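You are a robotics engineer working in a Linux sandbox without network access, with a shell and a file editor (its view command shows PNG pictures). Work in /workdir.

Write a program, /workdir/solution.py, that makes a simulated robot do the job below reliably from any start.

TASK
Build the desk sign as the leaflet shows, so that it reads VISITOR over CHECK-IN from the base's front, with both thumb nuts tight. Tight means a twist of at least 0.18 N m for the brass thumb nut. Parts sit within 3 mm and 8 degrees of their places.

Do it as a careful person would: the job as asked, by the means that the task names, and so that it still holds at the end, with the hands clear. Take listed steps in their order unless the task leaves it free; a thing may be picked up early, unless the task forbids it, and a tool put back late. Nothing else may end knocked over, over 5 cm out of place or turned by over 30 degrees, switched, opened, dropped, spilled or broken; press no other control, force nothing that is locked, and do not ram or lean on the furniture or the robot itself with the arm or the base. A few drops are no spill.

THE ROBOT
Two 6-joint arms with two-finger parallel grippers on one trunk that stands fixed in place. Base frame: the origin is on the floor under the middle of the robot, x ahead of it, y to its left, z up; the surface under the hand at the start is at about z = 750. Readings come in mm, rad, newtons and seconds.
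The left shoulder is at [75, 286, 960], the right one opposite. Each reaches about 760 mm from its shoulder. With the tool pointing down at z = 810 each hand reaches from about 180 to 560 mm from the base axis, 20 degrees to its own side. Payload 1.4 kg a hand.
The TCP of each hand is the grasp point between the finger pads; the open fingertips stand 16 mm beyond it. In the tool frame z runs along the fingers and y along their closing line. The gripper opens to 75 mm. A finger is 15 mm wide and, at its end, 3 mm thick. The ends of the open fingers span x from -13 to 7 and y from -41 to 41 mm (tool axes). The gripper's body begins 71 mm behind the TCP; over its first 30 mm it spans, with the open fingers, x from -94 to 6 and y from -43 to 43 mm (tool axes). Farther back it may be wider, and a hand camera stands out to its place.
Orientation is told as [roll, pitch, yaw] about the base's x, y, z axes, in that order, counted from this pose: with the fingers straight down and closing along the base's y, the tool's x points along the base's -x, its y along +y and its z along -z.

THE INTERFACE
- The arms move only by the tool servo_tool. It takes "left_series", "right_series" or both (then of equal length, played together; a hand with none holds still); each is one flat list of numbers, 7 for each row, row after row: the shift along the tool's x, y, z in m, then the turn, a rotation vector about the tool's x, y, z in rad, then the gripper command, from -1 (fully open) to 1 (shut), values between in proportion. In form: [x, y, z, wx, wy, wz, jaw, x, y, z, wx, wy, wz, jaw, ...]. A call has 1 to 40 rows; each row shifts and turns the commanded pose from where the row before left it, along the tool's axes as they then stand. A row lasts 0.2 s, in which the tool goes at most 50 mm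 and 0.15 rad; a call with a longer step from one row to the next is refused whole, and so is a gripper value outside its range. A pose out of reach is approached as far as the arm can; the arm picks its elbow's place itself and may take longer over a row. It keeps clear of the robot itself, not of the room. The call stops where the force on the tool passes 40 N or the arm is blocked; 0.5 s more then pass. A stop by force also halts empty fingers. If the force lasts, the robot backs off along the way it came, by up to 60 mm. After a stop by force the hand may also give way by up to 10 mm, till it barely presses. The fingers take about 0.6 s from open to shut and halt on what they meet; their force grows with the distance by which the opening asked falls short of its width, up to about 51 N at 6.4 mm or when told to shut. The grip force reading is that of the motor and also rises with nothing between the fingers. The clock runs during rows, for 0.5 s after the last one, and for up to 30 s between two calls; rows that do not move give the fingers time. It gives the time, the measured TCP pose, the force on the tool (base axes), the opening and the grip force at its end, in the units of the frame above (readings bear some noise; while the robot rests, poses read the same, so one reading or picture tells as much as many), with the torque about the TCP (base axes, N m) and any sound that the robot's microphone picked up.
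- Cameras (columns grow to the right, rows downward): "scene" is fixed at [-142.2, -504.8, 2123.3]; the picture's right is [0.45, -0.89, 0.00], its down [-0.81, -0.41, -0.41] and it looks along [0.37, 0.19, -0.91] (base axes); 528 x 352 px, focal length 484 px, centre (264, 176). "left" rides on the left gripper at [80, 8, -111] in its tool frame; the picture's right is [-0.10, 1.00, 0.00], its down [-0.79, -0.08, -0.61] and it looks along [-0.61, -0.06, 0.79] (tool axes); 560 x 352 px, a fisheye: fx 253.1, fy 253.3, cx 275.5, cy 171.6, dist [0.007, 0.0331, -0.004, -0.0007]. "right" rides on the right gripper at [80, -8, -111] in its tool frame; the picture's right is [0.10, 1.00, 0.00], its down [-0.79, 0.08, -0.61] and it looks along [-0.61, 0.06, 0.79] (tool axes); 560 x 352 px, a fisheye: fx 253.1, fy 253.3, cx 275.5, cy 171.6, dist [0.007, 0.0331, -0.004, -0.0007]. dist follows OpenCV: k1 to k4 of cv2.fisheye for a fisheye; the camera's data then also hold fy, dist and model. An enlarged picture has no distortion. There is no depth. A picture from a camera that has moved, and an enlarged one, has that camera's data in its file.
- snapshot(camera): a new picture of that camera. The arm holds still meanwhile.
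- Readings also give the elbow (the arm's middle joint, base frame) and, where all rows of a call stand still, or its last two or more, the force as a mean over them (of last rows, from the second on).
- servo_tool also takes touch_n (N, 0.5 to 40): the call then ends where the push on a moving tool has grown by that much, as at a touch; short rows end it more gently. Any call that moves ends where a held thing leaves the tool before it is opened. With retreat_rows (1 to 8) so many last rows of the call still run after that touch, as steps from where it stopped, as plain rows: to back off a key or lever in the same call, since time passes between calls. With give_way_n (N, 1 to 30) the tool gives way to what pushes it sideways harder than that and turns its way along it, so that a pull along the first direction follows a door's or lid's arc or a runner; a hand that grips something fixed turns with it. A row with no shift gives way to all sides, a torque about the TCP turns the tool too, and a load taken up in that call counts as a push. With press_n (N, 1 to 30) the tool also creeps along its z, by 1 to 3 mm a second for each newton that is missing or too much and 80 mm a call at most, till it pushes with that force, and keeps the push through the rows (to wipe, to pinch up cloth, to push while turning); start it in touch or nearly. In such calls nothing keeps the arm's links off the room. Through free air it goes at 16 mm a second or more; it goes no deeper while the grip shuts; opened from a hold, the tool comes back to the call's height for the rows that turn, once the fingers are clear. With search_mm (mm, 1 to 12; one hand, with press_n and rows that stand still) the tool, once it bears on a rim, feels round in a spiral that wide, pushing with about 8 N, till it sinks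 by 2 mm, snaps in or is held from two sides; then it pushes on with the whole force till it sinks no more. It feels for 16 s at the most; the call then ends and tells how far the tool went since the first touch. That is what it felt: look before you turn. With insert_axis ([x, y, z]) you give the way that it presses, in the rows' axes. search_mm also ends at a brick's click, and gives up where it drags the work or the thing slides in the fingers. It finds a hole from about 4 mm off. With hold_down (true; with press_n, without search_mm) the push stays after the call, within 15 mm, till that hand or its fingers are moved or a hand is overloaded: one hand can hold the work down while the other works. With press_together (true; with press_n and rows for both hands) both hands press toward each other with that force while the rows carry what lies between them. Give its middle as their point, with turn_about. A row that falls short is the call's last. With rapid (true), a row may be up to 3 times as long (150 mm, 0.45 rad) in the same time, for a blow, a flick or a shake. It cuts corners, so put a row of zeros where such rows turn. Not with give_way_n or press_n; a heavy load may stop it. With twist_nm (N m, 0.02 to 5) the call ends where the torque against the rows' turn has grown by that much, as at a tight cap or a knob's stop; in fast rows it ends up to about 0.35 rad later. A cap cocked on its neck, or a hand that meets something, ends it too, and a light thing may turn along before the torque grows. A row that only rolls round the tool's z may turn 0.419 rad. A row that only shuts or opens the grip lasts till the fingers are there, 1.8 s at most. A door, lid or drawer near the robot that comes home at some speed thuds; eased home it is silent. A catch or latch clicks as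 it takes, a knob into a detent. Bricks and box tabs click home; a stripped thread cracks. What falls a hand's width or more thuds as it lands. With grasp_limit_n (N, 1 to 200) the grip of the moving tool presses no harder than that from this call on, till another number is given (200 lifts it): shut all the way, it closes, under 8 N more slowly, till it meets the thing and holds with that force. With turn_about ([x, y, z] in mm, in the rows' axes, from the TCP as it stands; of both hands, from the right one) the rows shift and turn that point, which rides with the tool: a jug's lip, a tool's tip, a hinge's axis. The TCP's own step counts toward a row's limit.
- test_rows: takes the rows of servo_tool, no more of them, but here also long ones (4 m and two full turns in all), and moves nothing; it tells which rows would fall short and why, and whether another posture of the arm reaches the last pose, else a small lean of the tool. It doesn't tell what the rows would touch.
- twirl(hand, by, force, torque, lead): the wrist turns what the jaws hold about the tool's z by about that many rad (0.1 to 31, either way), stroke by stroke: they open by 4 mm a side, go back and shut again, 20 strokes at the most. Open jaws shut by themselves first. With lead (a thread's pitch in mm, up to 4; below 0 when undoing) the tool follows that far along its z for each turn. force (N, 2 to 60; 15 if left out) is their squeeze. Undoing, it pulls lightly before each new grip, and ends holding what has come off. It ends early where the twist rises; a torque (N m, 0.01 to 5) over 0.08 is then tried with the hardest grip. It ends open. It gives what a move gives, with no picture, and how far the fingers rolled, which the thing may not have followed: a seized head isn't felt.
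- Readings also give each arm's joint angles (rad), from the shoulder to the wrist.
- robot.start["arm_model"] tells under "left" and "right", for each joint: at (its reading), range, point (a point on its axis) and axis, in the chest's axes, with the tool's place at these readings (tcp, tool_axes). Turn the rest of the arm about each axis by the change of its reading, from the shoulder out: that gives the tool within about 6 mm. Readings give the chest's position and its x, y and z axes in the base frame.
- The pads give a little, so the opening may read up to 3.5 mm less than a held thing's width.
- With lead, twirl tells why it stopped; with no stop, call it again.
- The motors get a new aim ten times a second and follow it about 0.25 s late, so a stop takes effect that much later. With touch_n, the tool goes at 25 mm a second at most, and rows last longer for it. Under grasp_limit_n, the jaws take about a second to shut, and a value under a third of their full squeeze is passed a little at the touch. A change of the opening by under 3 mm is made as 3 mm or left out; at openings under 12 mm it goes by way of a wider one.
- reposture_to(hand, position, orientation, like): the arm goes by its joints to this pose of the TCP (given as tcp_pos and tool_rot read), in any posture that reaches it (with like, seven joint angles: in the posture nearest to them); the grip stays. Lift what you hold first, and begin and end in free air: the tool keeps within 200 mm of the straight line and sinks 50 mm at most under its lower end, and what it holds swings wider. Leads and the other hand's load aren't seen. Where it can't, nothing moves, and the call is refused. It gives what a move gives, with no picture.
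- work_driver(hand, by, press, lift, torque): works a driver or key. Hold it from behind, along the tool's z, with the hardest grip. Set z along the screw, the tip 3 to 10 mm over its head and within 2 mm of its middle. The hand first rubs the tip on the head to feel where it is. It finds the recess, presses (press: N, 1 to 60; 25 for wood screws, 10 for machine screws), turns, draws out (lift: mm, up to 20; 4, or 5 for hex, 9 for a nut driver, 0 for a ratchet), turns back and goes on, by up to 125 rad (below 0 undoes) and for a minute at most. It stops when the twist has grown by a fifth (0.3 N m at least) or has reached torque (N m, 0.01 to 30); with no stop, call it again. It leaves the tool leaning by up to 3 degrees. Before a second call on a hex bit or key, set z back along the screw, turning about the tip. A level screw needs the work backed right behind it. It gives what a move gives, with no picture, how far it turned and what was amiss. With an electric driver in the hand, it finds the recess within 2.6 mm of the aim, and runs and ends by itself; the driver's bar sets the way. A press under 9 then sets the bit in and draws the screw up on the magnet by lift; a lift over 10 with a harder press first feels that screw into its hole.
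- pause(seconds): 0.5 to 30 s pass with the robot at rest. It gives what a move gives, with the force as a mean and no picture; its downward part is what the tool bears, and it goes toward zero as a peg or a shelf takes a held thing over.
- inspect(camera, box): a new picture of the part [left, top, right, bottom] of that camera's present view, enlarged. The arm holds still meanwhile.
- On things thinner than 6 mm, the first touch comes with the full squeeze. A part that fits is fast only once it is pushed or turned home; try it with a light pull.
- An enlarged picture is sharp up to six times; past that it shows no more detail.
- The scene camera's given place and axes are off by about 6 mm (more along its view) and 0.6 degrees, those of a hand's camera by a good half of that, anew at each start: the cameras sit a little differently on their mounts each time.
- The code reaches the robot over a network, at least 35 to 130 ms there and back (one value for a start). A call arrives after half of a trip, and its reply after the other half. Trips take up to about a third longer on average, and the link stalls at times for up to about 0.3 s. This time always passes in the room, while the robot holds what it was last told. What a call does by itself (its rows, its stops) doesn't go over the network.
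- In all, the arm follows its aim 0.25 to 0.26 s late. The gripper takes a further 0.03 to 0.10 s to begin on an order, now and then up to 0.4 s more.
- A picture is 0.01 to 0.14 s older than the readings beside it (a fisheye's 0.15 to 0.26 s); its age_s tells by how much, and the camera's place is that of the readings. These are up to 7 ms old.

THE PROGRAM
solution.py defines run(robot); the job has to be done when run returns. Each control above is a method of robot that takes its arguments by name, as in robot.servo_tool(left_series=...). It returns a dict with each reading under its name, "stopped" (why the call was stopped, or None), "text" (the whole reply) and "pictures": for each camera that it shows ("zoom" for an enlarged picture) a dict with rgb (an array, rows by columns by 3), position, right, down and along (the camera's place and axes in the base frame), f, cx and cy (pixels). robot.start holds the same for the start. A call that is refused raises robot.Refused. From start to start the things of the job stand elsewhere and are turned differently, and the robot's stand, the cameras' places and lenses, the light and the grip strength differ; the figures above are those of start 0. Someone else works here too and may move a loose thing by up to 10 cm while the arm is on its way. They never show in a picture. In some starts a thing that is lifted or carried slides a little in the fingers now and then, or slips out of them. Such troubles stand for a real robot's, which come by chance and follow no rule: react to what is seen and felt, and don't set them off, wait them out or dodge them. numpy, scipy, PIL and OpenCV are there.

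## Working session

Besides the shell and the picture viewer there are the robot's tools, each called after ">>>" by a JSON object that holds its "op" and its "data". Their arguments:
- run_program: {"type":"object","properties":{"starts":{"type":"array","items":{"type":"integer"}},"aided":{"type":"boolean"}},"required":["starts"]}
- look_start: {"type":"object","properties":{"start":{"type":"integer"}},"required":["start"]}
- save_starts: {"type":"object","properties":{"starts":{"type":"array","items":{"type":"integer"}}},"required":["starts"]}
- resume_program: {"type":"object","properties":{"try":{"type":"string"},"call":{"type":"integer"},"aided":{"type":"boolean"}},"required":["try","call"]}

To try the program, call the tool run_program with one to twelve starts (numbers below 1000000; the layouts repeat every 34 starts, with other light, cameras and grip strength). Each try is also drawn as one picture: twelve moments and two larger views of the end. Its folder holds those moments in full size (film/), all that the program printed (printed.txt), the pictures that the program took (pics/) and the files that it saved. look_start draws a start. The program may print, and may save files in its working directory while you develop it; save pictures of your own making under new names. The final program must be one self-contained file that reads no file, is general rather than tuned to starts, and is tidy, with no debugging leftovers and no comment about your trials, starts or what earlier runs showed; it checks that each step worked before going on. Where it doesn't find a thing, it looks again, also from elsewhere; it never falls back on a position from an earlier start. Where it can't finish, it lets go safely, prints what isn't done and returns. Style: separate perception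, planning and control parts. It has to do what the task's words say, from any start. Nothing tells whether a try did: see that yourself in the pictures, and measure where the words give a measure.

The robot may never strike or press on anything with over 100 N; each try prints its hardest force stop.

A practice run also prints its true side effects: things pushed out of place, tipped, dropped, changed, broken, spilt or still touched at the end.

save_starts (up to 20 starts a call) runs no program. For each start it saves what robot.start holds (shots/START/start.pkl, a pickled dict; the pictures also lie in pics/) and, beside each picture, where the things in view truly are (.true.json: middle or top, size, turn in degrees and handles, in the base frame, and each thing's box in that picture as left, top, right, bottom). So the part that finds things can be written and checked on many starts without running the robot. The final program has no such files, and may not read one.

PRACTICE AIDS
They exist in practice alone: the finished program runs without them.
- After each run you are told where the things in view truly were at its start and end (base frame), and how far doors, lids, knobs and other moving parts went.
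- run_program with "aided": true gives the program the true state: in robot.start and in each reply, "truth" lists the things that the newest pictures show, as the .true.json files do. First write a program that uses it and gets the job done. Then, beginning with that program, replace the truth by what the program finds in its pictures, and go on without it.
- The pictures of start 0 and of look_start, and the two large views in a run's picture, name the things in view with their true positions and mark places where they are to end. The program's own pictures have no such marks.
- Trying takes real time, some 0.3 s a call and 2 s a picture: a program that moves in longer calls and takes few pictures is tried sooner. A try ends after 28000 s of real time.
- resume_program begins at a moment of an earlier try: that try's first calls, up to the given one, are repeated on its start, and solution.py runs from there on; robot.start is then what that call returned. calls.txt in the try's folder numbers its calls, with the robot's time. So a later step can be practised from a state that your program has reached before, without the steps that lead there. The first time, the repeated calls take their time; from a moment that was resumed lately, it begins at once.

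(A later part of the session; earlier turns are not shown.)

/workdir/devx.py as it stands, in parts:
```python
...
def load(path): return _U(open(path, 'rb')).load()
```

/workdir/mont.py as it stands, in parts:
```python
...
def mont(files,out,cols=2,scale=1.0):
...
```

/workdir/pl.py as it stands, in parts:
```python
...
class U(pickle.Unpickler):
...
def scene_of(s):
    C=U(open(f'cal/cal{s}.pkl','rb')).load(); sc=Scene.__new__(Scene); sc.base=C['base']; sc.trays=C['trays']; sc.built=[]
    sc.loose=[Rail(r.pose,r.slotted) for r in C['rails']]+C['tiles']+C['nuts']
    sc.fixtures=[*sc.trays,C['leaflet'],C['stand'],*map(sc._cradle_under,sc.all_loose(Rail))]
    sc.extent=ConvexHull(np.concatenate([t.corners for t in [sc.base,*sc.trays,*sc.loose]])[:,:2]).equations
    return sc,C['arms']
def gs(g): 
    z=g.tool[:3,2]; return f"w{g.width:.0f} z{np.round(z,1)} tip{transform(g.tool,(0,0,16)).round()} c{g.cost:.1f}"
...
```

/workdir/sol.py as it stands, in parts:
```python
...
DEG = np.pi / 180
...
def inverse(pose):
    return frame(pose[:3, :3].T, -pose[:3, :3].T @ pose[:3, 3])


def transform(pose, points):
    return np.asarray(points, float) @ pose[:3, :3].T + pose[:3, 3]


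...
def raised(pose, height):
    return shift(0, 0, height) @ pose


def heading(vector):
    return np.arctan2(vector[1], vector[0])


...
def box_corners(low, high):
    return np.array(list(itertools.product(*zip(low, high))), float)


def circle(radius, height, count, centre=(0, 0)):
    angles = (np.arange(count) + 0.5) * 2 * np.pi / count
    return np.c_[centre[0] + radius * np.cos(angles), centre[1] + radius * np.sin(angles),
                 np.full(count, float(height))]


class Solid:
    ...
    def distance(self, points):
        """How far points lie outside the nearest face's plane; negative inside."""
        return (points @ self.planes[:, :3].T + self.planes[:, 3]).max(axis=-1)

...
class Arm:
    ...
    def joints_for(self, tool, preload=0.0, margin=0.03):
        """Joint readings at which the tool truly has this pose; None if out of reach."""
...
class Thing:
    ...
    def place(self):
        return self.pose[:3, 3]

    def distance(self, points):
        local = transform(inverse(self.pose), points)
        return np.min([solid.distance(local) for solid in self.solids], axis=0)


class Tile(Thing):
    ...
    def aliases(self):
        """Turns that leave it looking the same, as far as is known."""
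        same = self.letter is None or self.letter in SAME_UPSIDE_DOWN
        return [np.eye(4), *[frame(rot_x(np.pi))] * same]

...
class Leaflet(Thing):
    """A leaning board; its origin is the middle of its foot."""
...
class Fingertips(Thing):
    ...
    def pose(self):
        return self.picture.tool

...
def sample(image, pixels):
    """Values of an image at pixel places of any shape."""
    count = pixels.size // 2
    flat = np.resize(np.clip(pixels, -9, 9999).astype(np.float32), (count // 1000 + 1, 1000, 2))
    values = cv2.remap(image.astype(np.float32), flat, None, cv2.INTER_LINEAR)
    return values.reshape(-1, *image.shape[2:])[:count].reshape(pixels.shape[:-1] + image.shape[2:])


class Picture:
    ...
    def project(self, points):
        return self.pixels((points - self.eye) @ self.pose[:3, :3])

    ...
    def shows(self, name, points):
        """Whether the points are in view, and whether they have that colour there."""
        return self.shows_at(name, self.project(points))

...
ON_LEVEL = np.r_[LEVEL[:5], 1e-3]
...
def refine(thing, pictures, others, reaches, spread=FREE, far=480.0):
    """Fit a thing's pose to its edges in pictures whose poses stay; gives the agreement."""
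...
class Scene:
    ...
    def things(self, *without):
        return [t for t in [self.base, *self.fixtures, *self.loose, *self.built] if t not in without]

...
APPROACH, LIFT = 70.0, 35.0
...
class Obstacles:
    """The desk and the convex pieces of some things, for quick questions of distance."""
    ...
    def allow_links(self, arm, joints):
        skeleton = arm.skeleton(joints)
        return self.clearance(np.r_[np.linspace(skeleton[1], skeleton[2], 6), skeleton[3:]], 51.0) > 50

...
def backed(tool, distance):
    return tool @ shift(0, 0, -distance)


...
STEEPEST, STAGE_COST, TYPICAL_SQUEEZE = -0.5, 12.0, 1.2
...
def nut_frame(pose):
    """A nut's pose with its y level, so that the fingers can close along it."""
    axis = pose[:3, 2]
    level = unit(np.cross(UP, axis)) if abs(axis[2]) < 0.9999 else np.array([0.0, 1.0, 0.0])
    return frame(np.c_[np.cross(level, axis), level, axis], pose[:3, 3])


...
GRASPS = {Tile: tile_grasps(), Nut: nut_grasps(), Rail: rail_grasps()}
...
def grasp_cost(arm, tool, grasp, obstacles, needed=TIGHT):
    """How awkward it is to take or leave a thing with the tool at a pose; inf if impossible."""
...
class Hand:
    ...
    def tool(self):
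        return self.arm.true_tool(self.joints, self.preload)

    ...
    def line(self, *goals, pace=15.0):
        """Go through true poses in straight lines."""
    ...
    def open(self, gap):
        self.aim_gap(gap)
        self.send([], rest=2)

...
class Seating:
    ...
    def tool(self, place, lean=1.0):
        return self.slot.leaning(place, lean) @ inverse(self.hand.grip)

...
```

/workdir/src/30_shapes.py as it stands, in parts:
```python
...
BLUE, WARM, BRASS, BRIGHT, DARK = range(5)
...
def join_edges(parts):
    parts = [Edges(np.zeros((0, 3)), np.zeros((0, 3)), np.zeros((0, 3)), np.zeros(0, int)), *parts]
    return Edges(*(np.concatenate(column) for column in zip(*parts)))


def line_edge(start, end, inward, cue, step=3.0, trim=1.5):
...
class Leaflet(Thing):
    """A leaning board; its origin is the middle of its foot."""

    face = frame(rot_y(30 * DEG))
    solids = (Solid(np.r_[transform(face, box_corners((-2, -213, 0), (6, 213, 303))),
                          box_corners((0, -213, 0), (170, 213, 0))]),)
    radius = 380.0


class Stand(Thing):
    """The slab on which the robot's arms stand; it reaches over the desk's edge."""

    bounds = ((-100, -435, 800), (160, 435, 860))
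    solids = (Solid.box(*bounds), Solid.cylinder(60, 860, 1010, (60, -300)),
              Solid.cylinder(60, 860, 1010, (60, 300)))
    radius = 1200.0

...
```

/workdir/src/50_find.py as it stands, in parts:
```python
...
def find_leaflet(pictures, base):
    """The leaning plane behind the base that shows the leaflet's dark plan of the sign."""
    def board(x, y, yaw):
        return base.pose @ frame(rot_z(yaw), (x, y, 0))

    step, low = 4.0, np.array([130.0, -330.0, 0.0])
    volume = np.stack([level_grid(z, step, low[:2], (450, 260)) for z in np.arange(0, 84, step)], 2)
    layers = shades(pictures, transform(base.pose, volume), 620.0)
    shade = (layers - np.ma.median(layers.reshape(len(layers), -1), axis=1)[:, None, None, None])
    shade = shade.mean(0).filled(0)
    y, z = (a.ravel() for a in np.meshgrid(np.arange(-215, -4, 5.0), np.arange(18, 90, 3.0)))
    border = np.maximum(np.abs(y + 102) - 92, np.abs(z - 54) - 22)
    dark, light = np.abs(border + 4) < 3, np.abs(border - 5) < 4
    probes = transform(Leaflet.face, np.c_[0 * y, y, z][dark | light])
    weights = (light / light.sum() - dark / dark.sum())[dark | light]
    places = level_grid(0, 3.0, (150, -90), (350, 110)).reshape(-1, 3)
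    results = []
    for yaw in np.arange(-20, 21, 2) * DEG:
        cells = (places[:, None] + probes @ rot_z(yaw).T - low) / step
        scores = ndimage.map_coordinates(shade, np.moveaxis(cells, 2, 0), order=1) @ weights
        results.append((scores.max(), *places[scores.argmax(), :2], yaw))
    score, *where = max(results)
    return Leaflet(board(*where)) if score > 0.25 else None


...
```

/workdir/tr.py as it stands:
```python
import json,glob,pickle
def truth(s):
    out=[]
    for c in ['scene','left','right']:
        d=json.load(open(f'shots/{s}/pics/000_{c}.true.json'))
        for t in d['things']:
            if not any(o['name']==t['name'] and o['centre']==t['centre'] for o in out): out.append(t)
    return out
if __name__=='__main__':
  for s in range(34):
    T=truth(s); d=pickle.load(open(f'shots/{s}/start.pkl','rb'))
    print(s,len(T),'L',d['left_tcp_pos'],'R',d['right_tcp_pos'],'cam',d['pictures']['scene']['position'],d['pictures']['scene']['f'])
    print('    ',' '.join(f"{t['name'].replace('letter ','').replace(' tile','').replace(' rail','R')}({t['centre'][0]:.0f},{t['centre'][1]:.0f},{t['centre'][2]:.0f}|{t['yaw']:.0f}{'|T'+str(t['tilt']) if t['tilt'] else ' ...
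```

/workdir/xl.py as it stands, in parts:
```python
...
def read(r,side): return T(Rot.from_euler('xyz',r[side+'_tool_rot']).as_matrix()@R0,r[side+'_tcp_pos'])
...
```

```bash
cd /workdir; cat > pl3.py <<'E'
from pl import *
def why(arm,tool,grasp,ob):
    if tool[2,2]>STEEPEST: return 'steep'
    for n,way in (('at',tool),('back',backed(tool,APPROACH)),('lift',raised(tool,LIFT))):
        j=arm.joints_for(way,margin=0.05)
        if j is None: return 'reach_'+n
        if not ob.allow_links(arm,j): return 'links_'+n
    c=grasp_cost(arm,tool,grasp,ob)
    return 'ok' if np.isfinite(c) else 'clear'
from collections import Counter
for s,p in [(3,(665,-505)),(9,(202,-325)),(10,(660,-427)),(12,(555,67)),(13,(670,-352)),(18,(690,-584)),(19,(196,129)),(17,(402,52)),(18,(580,-200))]:
    sc,arms=scene_of(s); t=min(sc.loose,key=lambda t:np.linalg.norm(t.place[:2]-p)); ob=Obstacles(sc.things(t))
    if isinstance(t,Nut): t.pose=nut_frame(t.pose)
    print(s,t.name,t.place.round(),t.pose[2,:3],'yaw',round(heading(t.pose[:3,0])/DEG),'leaflet',sc.fixtures[2].place.round(),'near',sorted((round(float(o.distance(t.corners).min())),type(o).__name__) for o in sc.things(t))[:4])
    for a in arms.values():
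        r=[(why(a,t.pose@al@g.tool,g,ob),g) for g in GRASPS[type(t)] for al in t.aliases[:(2 if not isinstance(t,Nut) else 1)]]
        print('   ',a.side,round(np.linalg.norm((t.place-a.foot)[:2])),round(heading(t.place-a.foot)/DEG),dict(Counter(x[0] for x in r)),[gs(g) for w,g in r if w=='ok'][:3])
E
NB=1 python pl3.py
```

```text
3 a tile [ 673. -509.  774.] [ 0. -0.  1.] yaw 20 leaflet [ 647. -204.  750.] near [(71, 'Leaflet'), (110, 'Tray'), (131, 'Tile'), (134, 'Rail')]
    right 648 -19 {'steep': 1668, 'reach_at': 576, 'clear': 12} []
    left 1015 -53 {'steep': 1668, 'reach_at': 588} []
9 a tile [ 203. -325.  765.] [ 0.  1. -0.] yaw 95 leaflet [ 538. -183.  750.] near [(20, 'Stand'), (41, 'Base'), (59, 'Tray'), (111, 'Tile')]
    right 145 -10 {'steep': 1692, 'clear': 104, 'links_at': 120, 'reach_back': 14, 'reach_at': 326} []
    left 641 -77 {'steep': 1692, 'reach_at': 550, 'links_at': 4, 'clear': 10} []
10 a tile [ 664. -433.  774.] [-0.  0.  1.] yaw 163 leaflet [ 622. -172.  750.] near [(27, 'Leaflet'), (30, 'Tile'), (67, 'Rail'), (100, 'Cradle')]
    right 619 -12 {'steep': 1668, 'reach_at': 548, 'clear': 32, 'reach_lift': 8} []
    left 950 -50 {'steep': 1668, 'reach_at': 588} []
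12 a tile [555.  67. 774.] [-0. -0.  1.] yaw 164 leaflet [ 530. -175.  750.] near [(10, 'Leaflet'), (46, 'Tile'), (73, 'Rail'), (121, 'Rail')]
    right 617 37 {'steep': 1668, 'clear': 48, 'reach_at': 540} []
    left 547 -25 {'steep': 1668, 'reach_at': 534, 'clear': 54} []
13 a tile [ 670. -352.  774.] [ 0. -0.  1.] yaw 125 leaflet [ 590. -133.  750.] near [(-5, 'Leaflet'), (101, 'Rail'), (119, 'Cradle'), (119, 'Cradle')]
    right 612 -5 {'steep': 1668, 'clear': 60, 'reach_at': 528} []
    left 893 -47 {'steep': 1668, 'reach_at': 588} []
18 a tile [ 690. -584.  774.] [-0.  0.  1.] yaw 177 leaflet [ 649. -193.  750.] near [(51, 'Tile'), (119, 'Tray'), (137, 'Tile'), (162, 'Leaflet')]
    right 691 -24 {'steep': 1668, 'reach_at': 584, 'reach_lift': 4} []
    left 1085 -55 {'steep': 1668, 'reach_at': 588} []
19 a tile [196. 129. 756.] [-1. -0.  0.] yaw 170 leaflet [ 566. -180.  750.] near [(12, 'Tile'), (38, 'Stand'), (50, 'Tray'), (58, 'Nut')]
    right 450 72 {'steep': 1824, 'links_at': 114, 'reach_at': 132, 'reach_back': 26, 'clear': 160} []
    left 219 -51 {'steep': 1824, 'links_at': 156, 'reach_at': 112, 'clear': 164} []
17 a thumb nut [402.  52. 759.] [-0.73  0.    0.68] yaw 142 leaflet [ 567. -135.  750.] near [(0, 'Tray'), (16, 'Base'), (18, 'Tile'), (28, 'Rail')]
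    right 491 46 {'steep': 72, 'reach_at': 9, 'reach_back': 8, 'clear': 19} []
    left 422 -36 {'steep': 72, 'reach_at': 36} []
18 the slotted rail [ 578. -201.  764.] [-0. -0.  1.] yaw 4 leaflet [ 649. -193.  750.] near [(34, 'Rail'), (42, 'Tray'), (44, 'Leaflet'), (53, 'Tray')]
    right 527 11 {'reach_back': 63, 'reach_at': 87} []
    left 721 -44 {'reach_at': 150} []
```

```bash
cd /workdir; cat mont.py; cat > o2.py <<'E'
from pl import *
def wire(im,p,t,col,k):
    for s in t.solids:
        c=transform(t.pose,s.corners); 
        if len(c)>16: continue
        h=ConvexHull(s.corners)
        for i,(a,n) in enumerate(zip(h.simplices,h.neighbors)):
            for j in range(3):
                if np.abs(h.equations[i]-h.equations[n[j]]).max()>1e-3:
                    e=np.delete(a,j); P=np.linspace(c[e[0]],c[e[1]],30); ok=((P-p.eye)@p.pose[:3,2])>20
                    uv=p.project(P[ok])*k
                    if len(uv)>1: cv2.polylines(im,[uv.round().astype('i4')],False,col,1,cv2.LINE_AA)
ims=[]
for s,pt in eval(sys.argv[1]):
    C=U(open(f'cal/cal{s}.pkl','rb')).load(); pics=sum(C['pics'].values(),[]); P=np.r_[pt,775.]
    ok=[p for p in pics if p.shows('open',P[None])[0][0]]
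    ok.sort(key=lambda p:np.linalg.norm(p.eye-P))
    for p in ok[:2]:
        k=3; im=cv2.resize((255*(p.rgb[...,::-1]/255.)**.8).astype('u1'),None,fx=k,fy=k,interpolation=cv2.INTER_CUBIC)
        for t in [C['leaflet'],C['stand']]: wire(im,p,t,(0,255,0),k)
        u,v=(p.project(P[None])[0]*k).astype(int); cv2.circle(im,(u,v),3,(0,0,255),-1); u=np.clip(u,320,im.shape[1]-320); v=np.clip(v,240,im.shape[0]-240)
        im=im[v-240:v+240,u-320:u+320].copy(); cv2.putText(im,str(s),(5,20),0,.7,(0,255,255),2); ims.append(im)
mont(ims,'v/a.png',2,1.0)
E
NB=1 python o2.py "[(13,(670,-352)),(12,(555,67)),(10,(664,-433))]"
```

```text
import sys,cv2,numpy as np
def mont(files,out,cols=2,scale=1.0):
    ims=[cv2.imread(f) if isinstance(f,str) else f for f in files]
    if scale!=1: ims=[cv2.resize(i,None,fx=scale,fy=scale,interpolation=cv2.INTER_CUBIC) for i in ims]
    h=max(i.shape[0] for i in ims); w=max(i.shape[1] for i in ims)
    rows=(len(ims)+cols-1)//cols
    M=np.zeros((rows*h,cols*w,3),np.uint8)
    for k,i in enumerate(ims):
        M[k//cols*h:k//cols*h+i.shape[0],k%cols*w:k%cols*w+i.shape[1]]=i
    cv2.imwrite(out,M)
if __name__=='__main__':
    mont(sys.argv[4:],sys.argv[1],int(sys.argv[2]),float(sys.argv[3]))
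```

View /workdir/v/a.png

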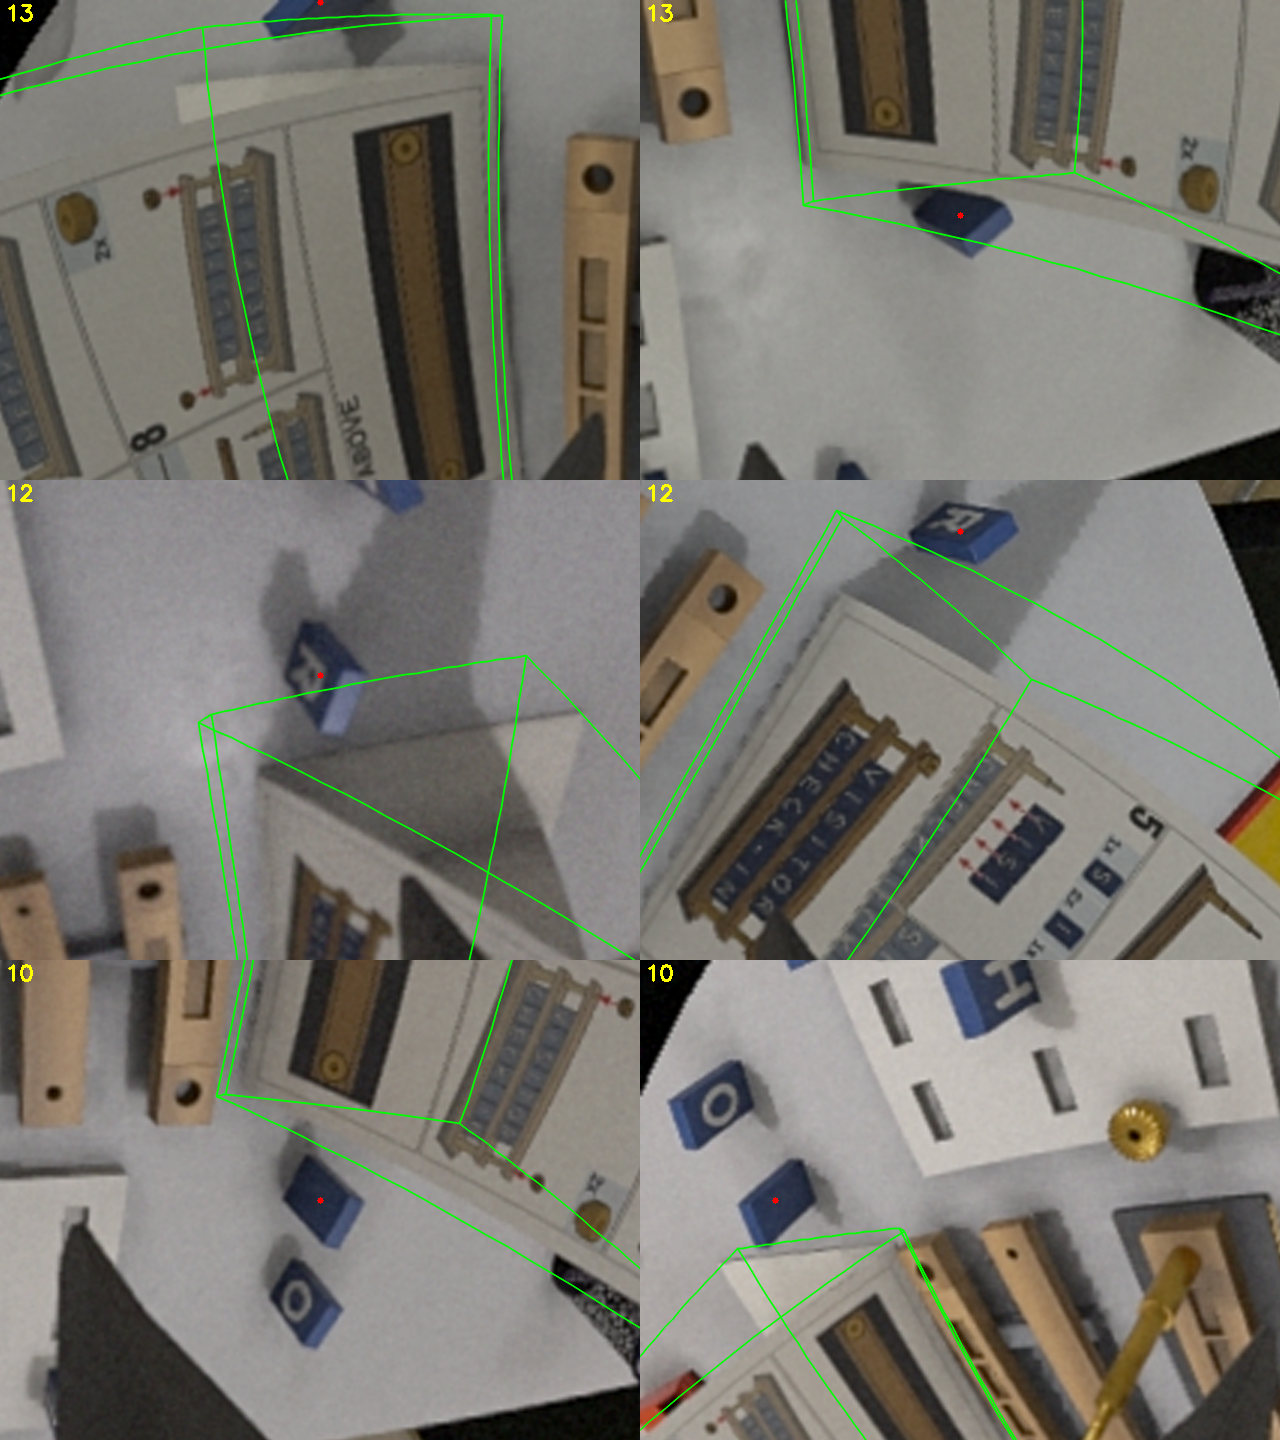

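```bash
cd /workdir; cat > o3.py <<'E'
from pl import *
ims=[]
for s in eval(sys.argv[1]):
    C=U(open(f'cal/cal{s}.pkl','rb')).load(); pics=sum(C['pics'].values(),[]); L=C['leaflet']
    print(s,(inverse(C['base'].pose)@L.pose)[:3,3],heading((inverse(C['base'].pose)@L.pose)[:3,0])/DEG)
    Y,Z=np.meshgrid(np.arange(250,-250,-.8),np.arange(330,-20,-.8)); P=transform(L.pose@Leaflet.face,np.stack([0*Y,Y,Z],-1))
    acc=np.zeros(Y.shape+(3,)); W=np.zeros(Y.shape)+1e-12
    for p in pics:
        seen,_=p.shows('blue',P); dist=np.linalg.norm(P-p.eye,axis=-1); w=seen*(dist<600)*(300/dist)**6
        acc+=w[...,None]*sample(p.rgb,p.project(P)); W+=w
    im=np.clip(acc/W[...,None]*1.3,0,255).astype('u1')[...,::-1].copy()
    for y in range(-200,201,50): cv2.line(im,(int((250-y)/.8),0),(int((250-y)/.8),8),(0,255,0)); 
    for y in (-213,213,-190,190): cv2.line(im,(int((250-y)/.8),380),(int((250-y)/.8),437),(0,255,0) if abs(y)>200 else (0,0,255))
    for z in range(0,301,50): cv2.line(im,(0,int((330-z)/.8)),(30,int((330-z)/.8)),(0,255,0))
    cv2.putText(im,str(s),(40,20),0,.7,(0,255,255),2); ims.append(im)
mont(ims,'v/a.png',2,1.0)
E
NB=1 python o3.py "[0,13,12,10,3,18]"
```

```text
0 [234.83  17.06  -0.  ] 6.811431990871388
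13 [215.54  -0.51  -0.  ] -0.3704247224693951
12 [215.55  30.65  -0.  ] 6.909296031248903
10 [207.5   32.98  -0.  ] -4.403371098258163
3 [232.83  -0.51  -0.  ] -6.798701655365435
18 [227.32   9.45  -0.  ] -0.5244907883095117
```

View /workdir/v/a.png

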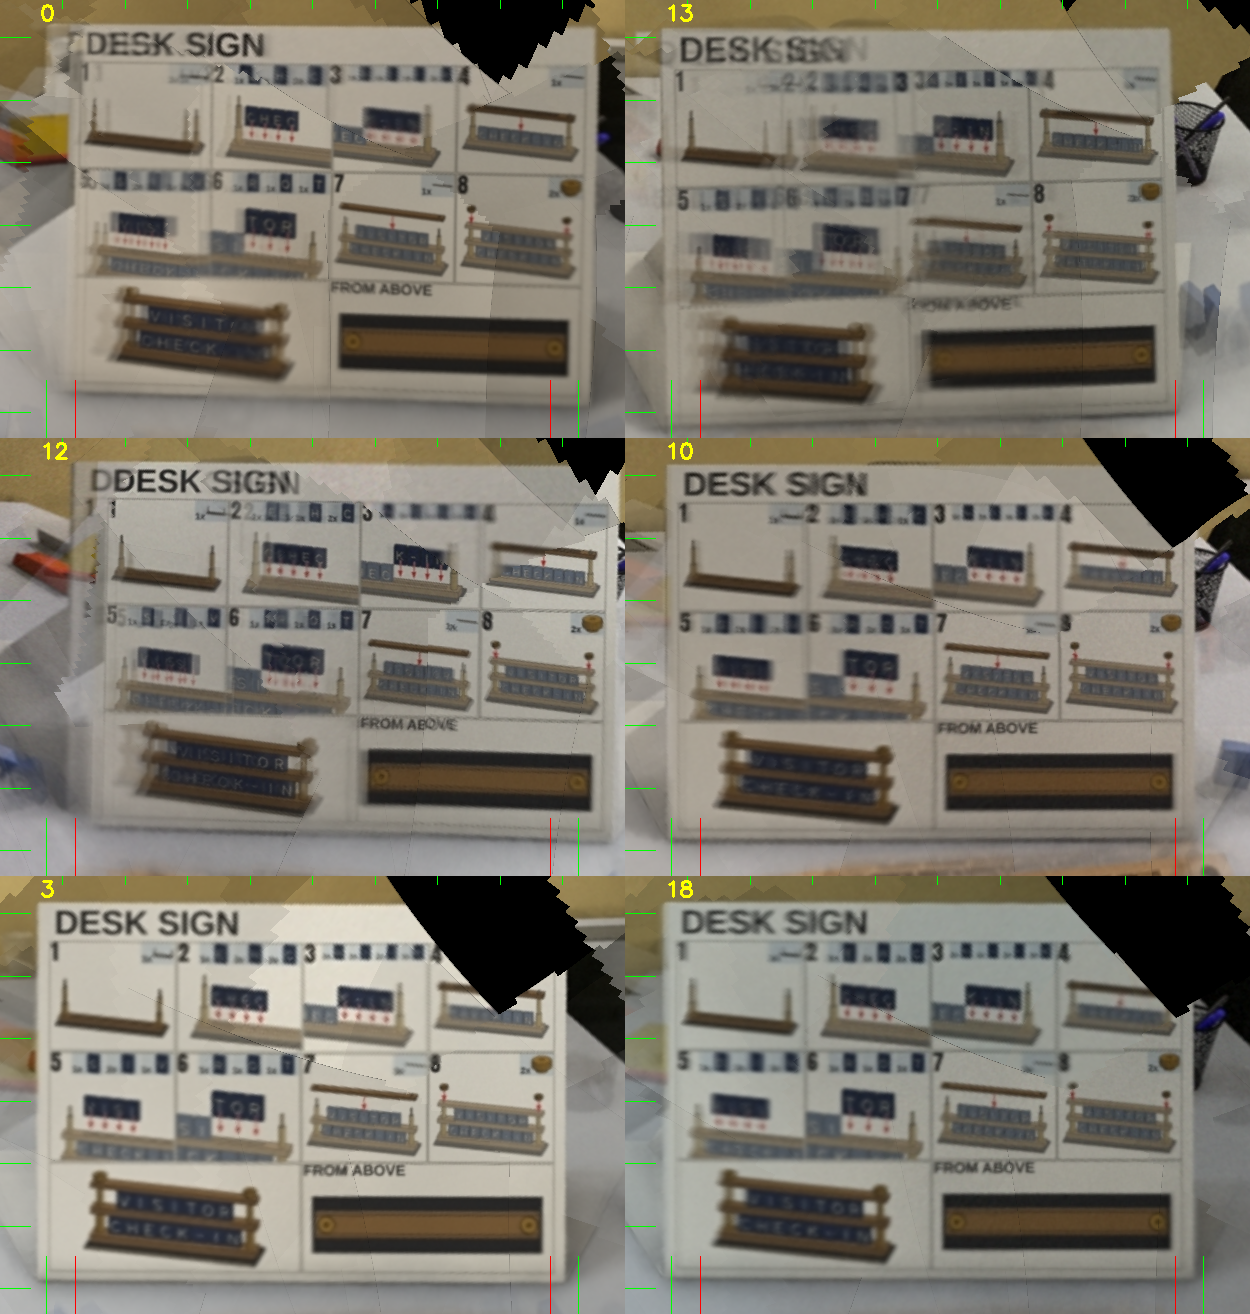

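```bash
cd /workdir; python - <<'E'
p='src/30_shapes.py'; s=open(p).read()
s=s.replace('''                          box_corners((0, -213, 0), (170, 213, 0))]),)
    radius = 380.0
''','''                          box_corners((0, -213, 0), (170, 213, 0))]),)
    radius = 380.0
    plan_middle, plan_half = np.array([0, -100, 51.0]), np.array([0, 92.4, 22.4])

    def outline(self, eye):
        """The edges of the sign's dark plan, which is printed at the lower right."""
        ways = np.array([(0, -1, -1), (0, 1, -1), (0, 1, 1), (0, -1, 1)])
        corners = transform(self.face, self.plan_middle + ways * self.plan_half)
        return join_edges([line_edge(a, b, corners.mean(0) - (a + b) / 2, DARK, 5.0)
                           for a, b in zip(corners, np.roll(corners, 1, 0))])
''').replace("box_corners((-2, -213, 0), (6, 213, 303))","box_corners((0, -213, 0), (6, 213, 308))")
open(p,'w').write(s)
p='src/50_find.py'; s=open(p).read()
s=s.replace("    border = np.maximum(np.abs(y + 102) - 92, np.abs(z - 54) - 22)\n","    border = (np.abs(np.c_[y, z] - Leaflet.plan_middle[1:]) - Leaflet.plan_half[1:]).max(1)\n")
s=s.replace('''    return Leaflet(board(*where)) if score > 0.25 else None
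''','''    if score < 0.25:
        return None
    leaflet = Leaflet(board(*where))
    refine(leaflet, pictures, [base], (8, 5, 3, 2), ON_LEVEL, 650)
    return leaflet
''')
open(p,'w').write(s)
p='o3.py'; s=open(p).read()
s=s.replace("L=C['leaflet']","L=find_leaflet(pics,C['base']); print(C['leaflet'].place,L.place,refine(L,pics,[C['base']],(2,),ON_LEVEL,650))")
open(p,'w').write(s)
E
python o3.py "[0,13,12,10,3,18]"
```

```text
[ 547.52 -246.94  750.  ] [ 555.36 -258.11  750.  ] 0.962314538715979
0 [242.93   6.06   0.  ] 4.958728608737685
[ 590.42 -132.75  750.  ] [ 577.98 -116.69  750.  ] 0.9619405759751317
13 [203.63  15.95   0.  ] 1.9868425243659462
[ 530.32 -175.21  750.  ] [ 542.72 -205.29  750.  ] 0.9551915283139554
12 [228.49   0.8    0.  ] 5.103789236405686
[ 621.95 -171.94  750.  ] [ 626.95 -169.21  750.  ] 0.9671496351648741
10 [212.48  35.74   0.  ] -4.314430618787685
[ 647.34 -203.93  750.  ] [ 648.74 -195.58  750.  ] 0.9745702993535724
3 [234.26   7.84   0.  ] -6.9976510571942026
[ 648.59 -193.09  750.  ] [ 652.07 -188.2   750.  ] 0.9752620898087712
18 [230.83  14.33  -0.  ] -0.556218806781725
```

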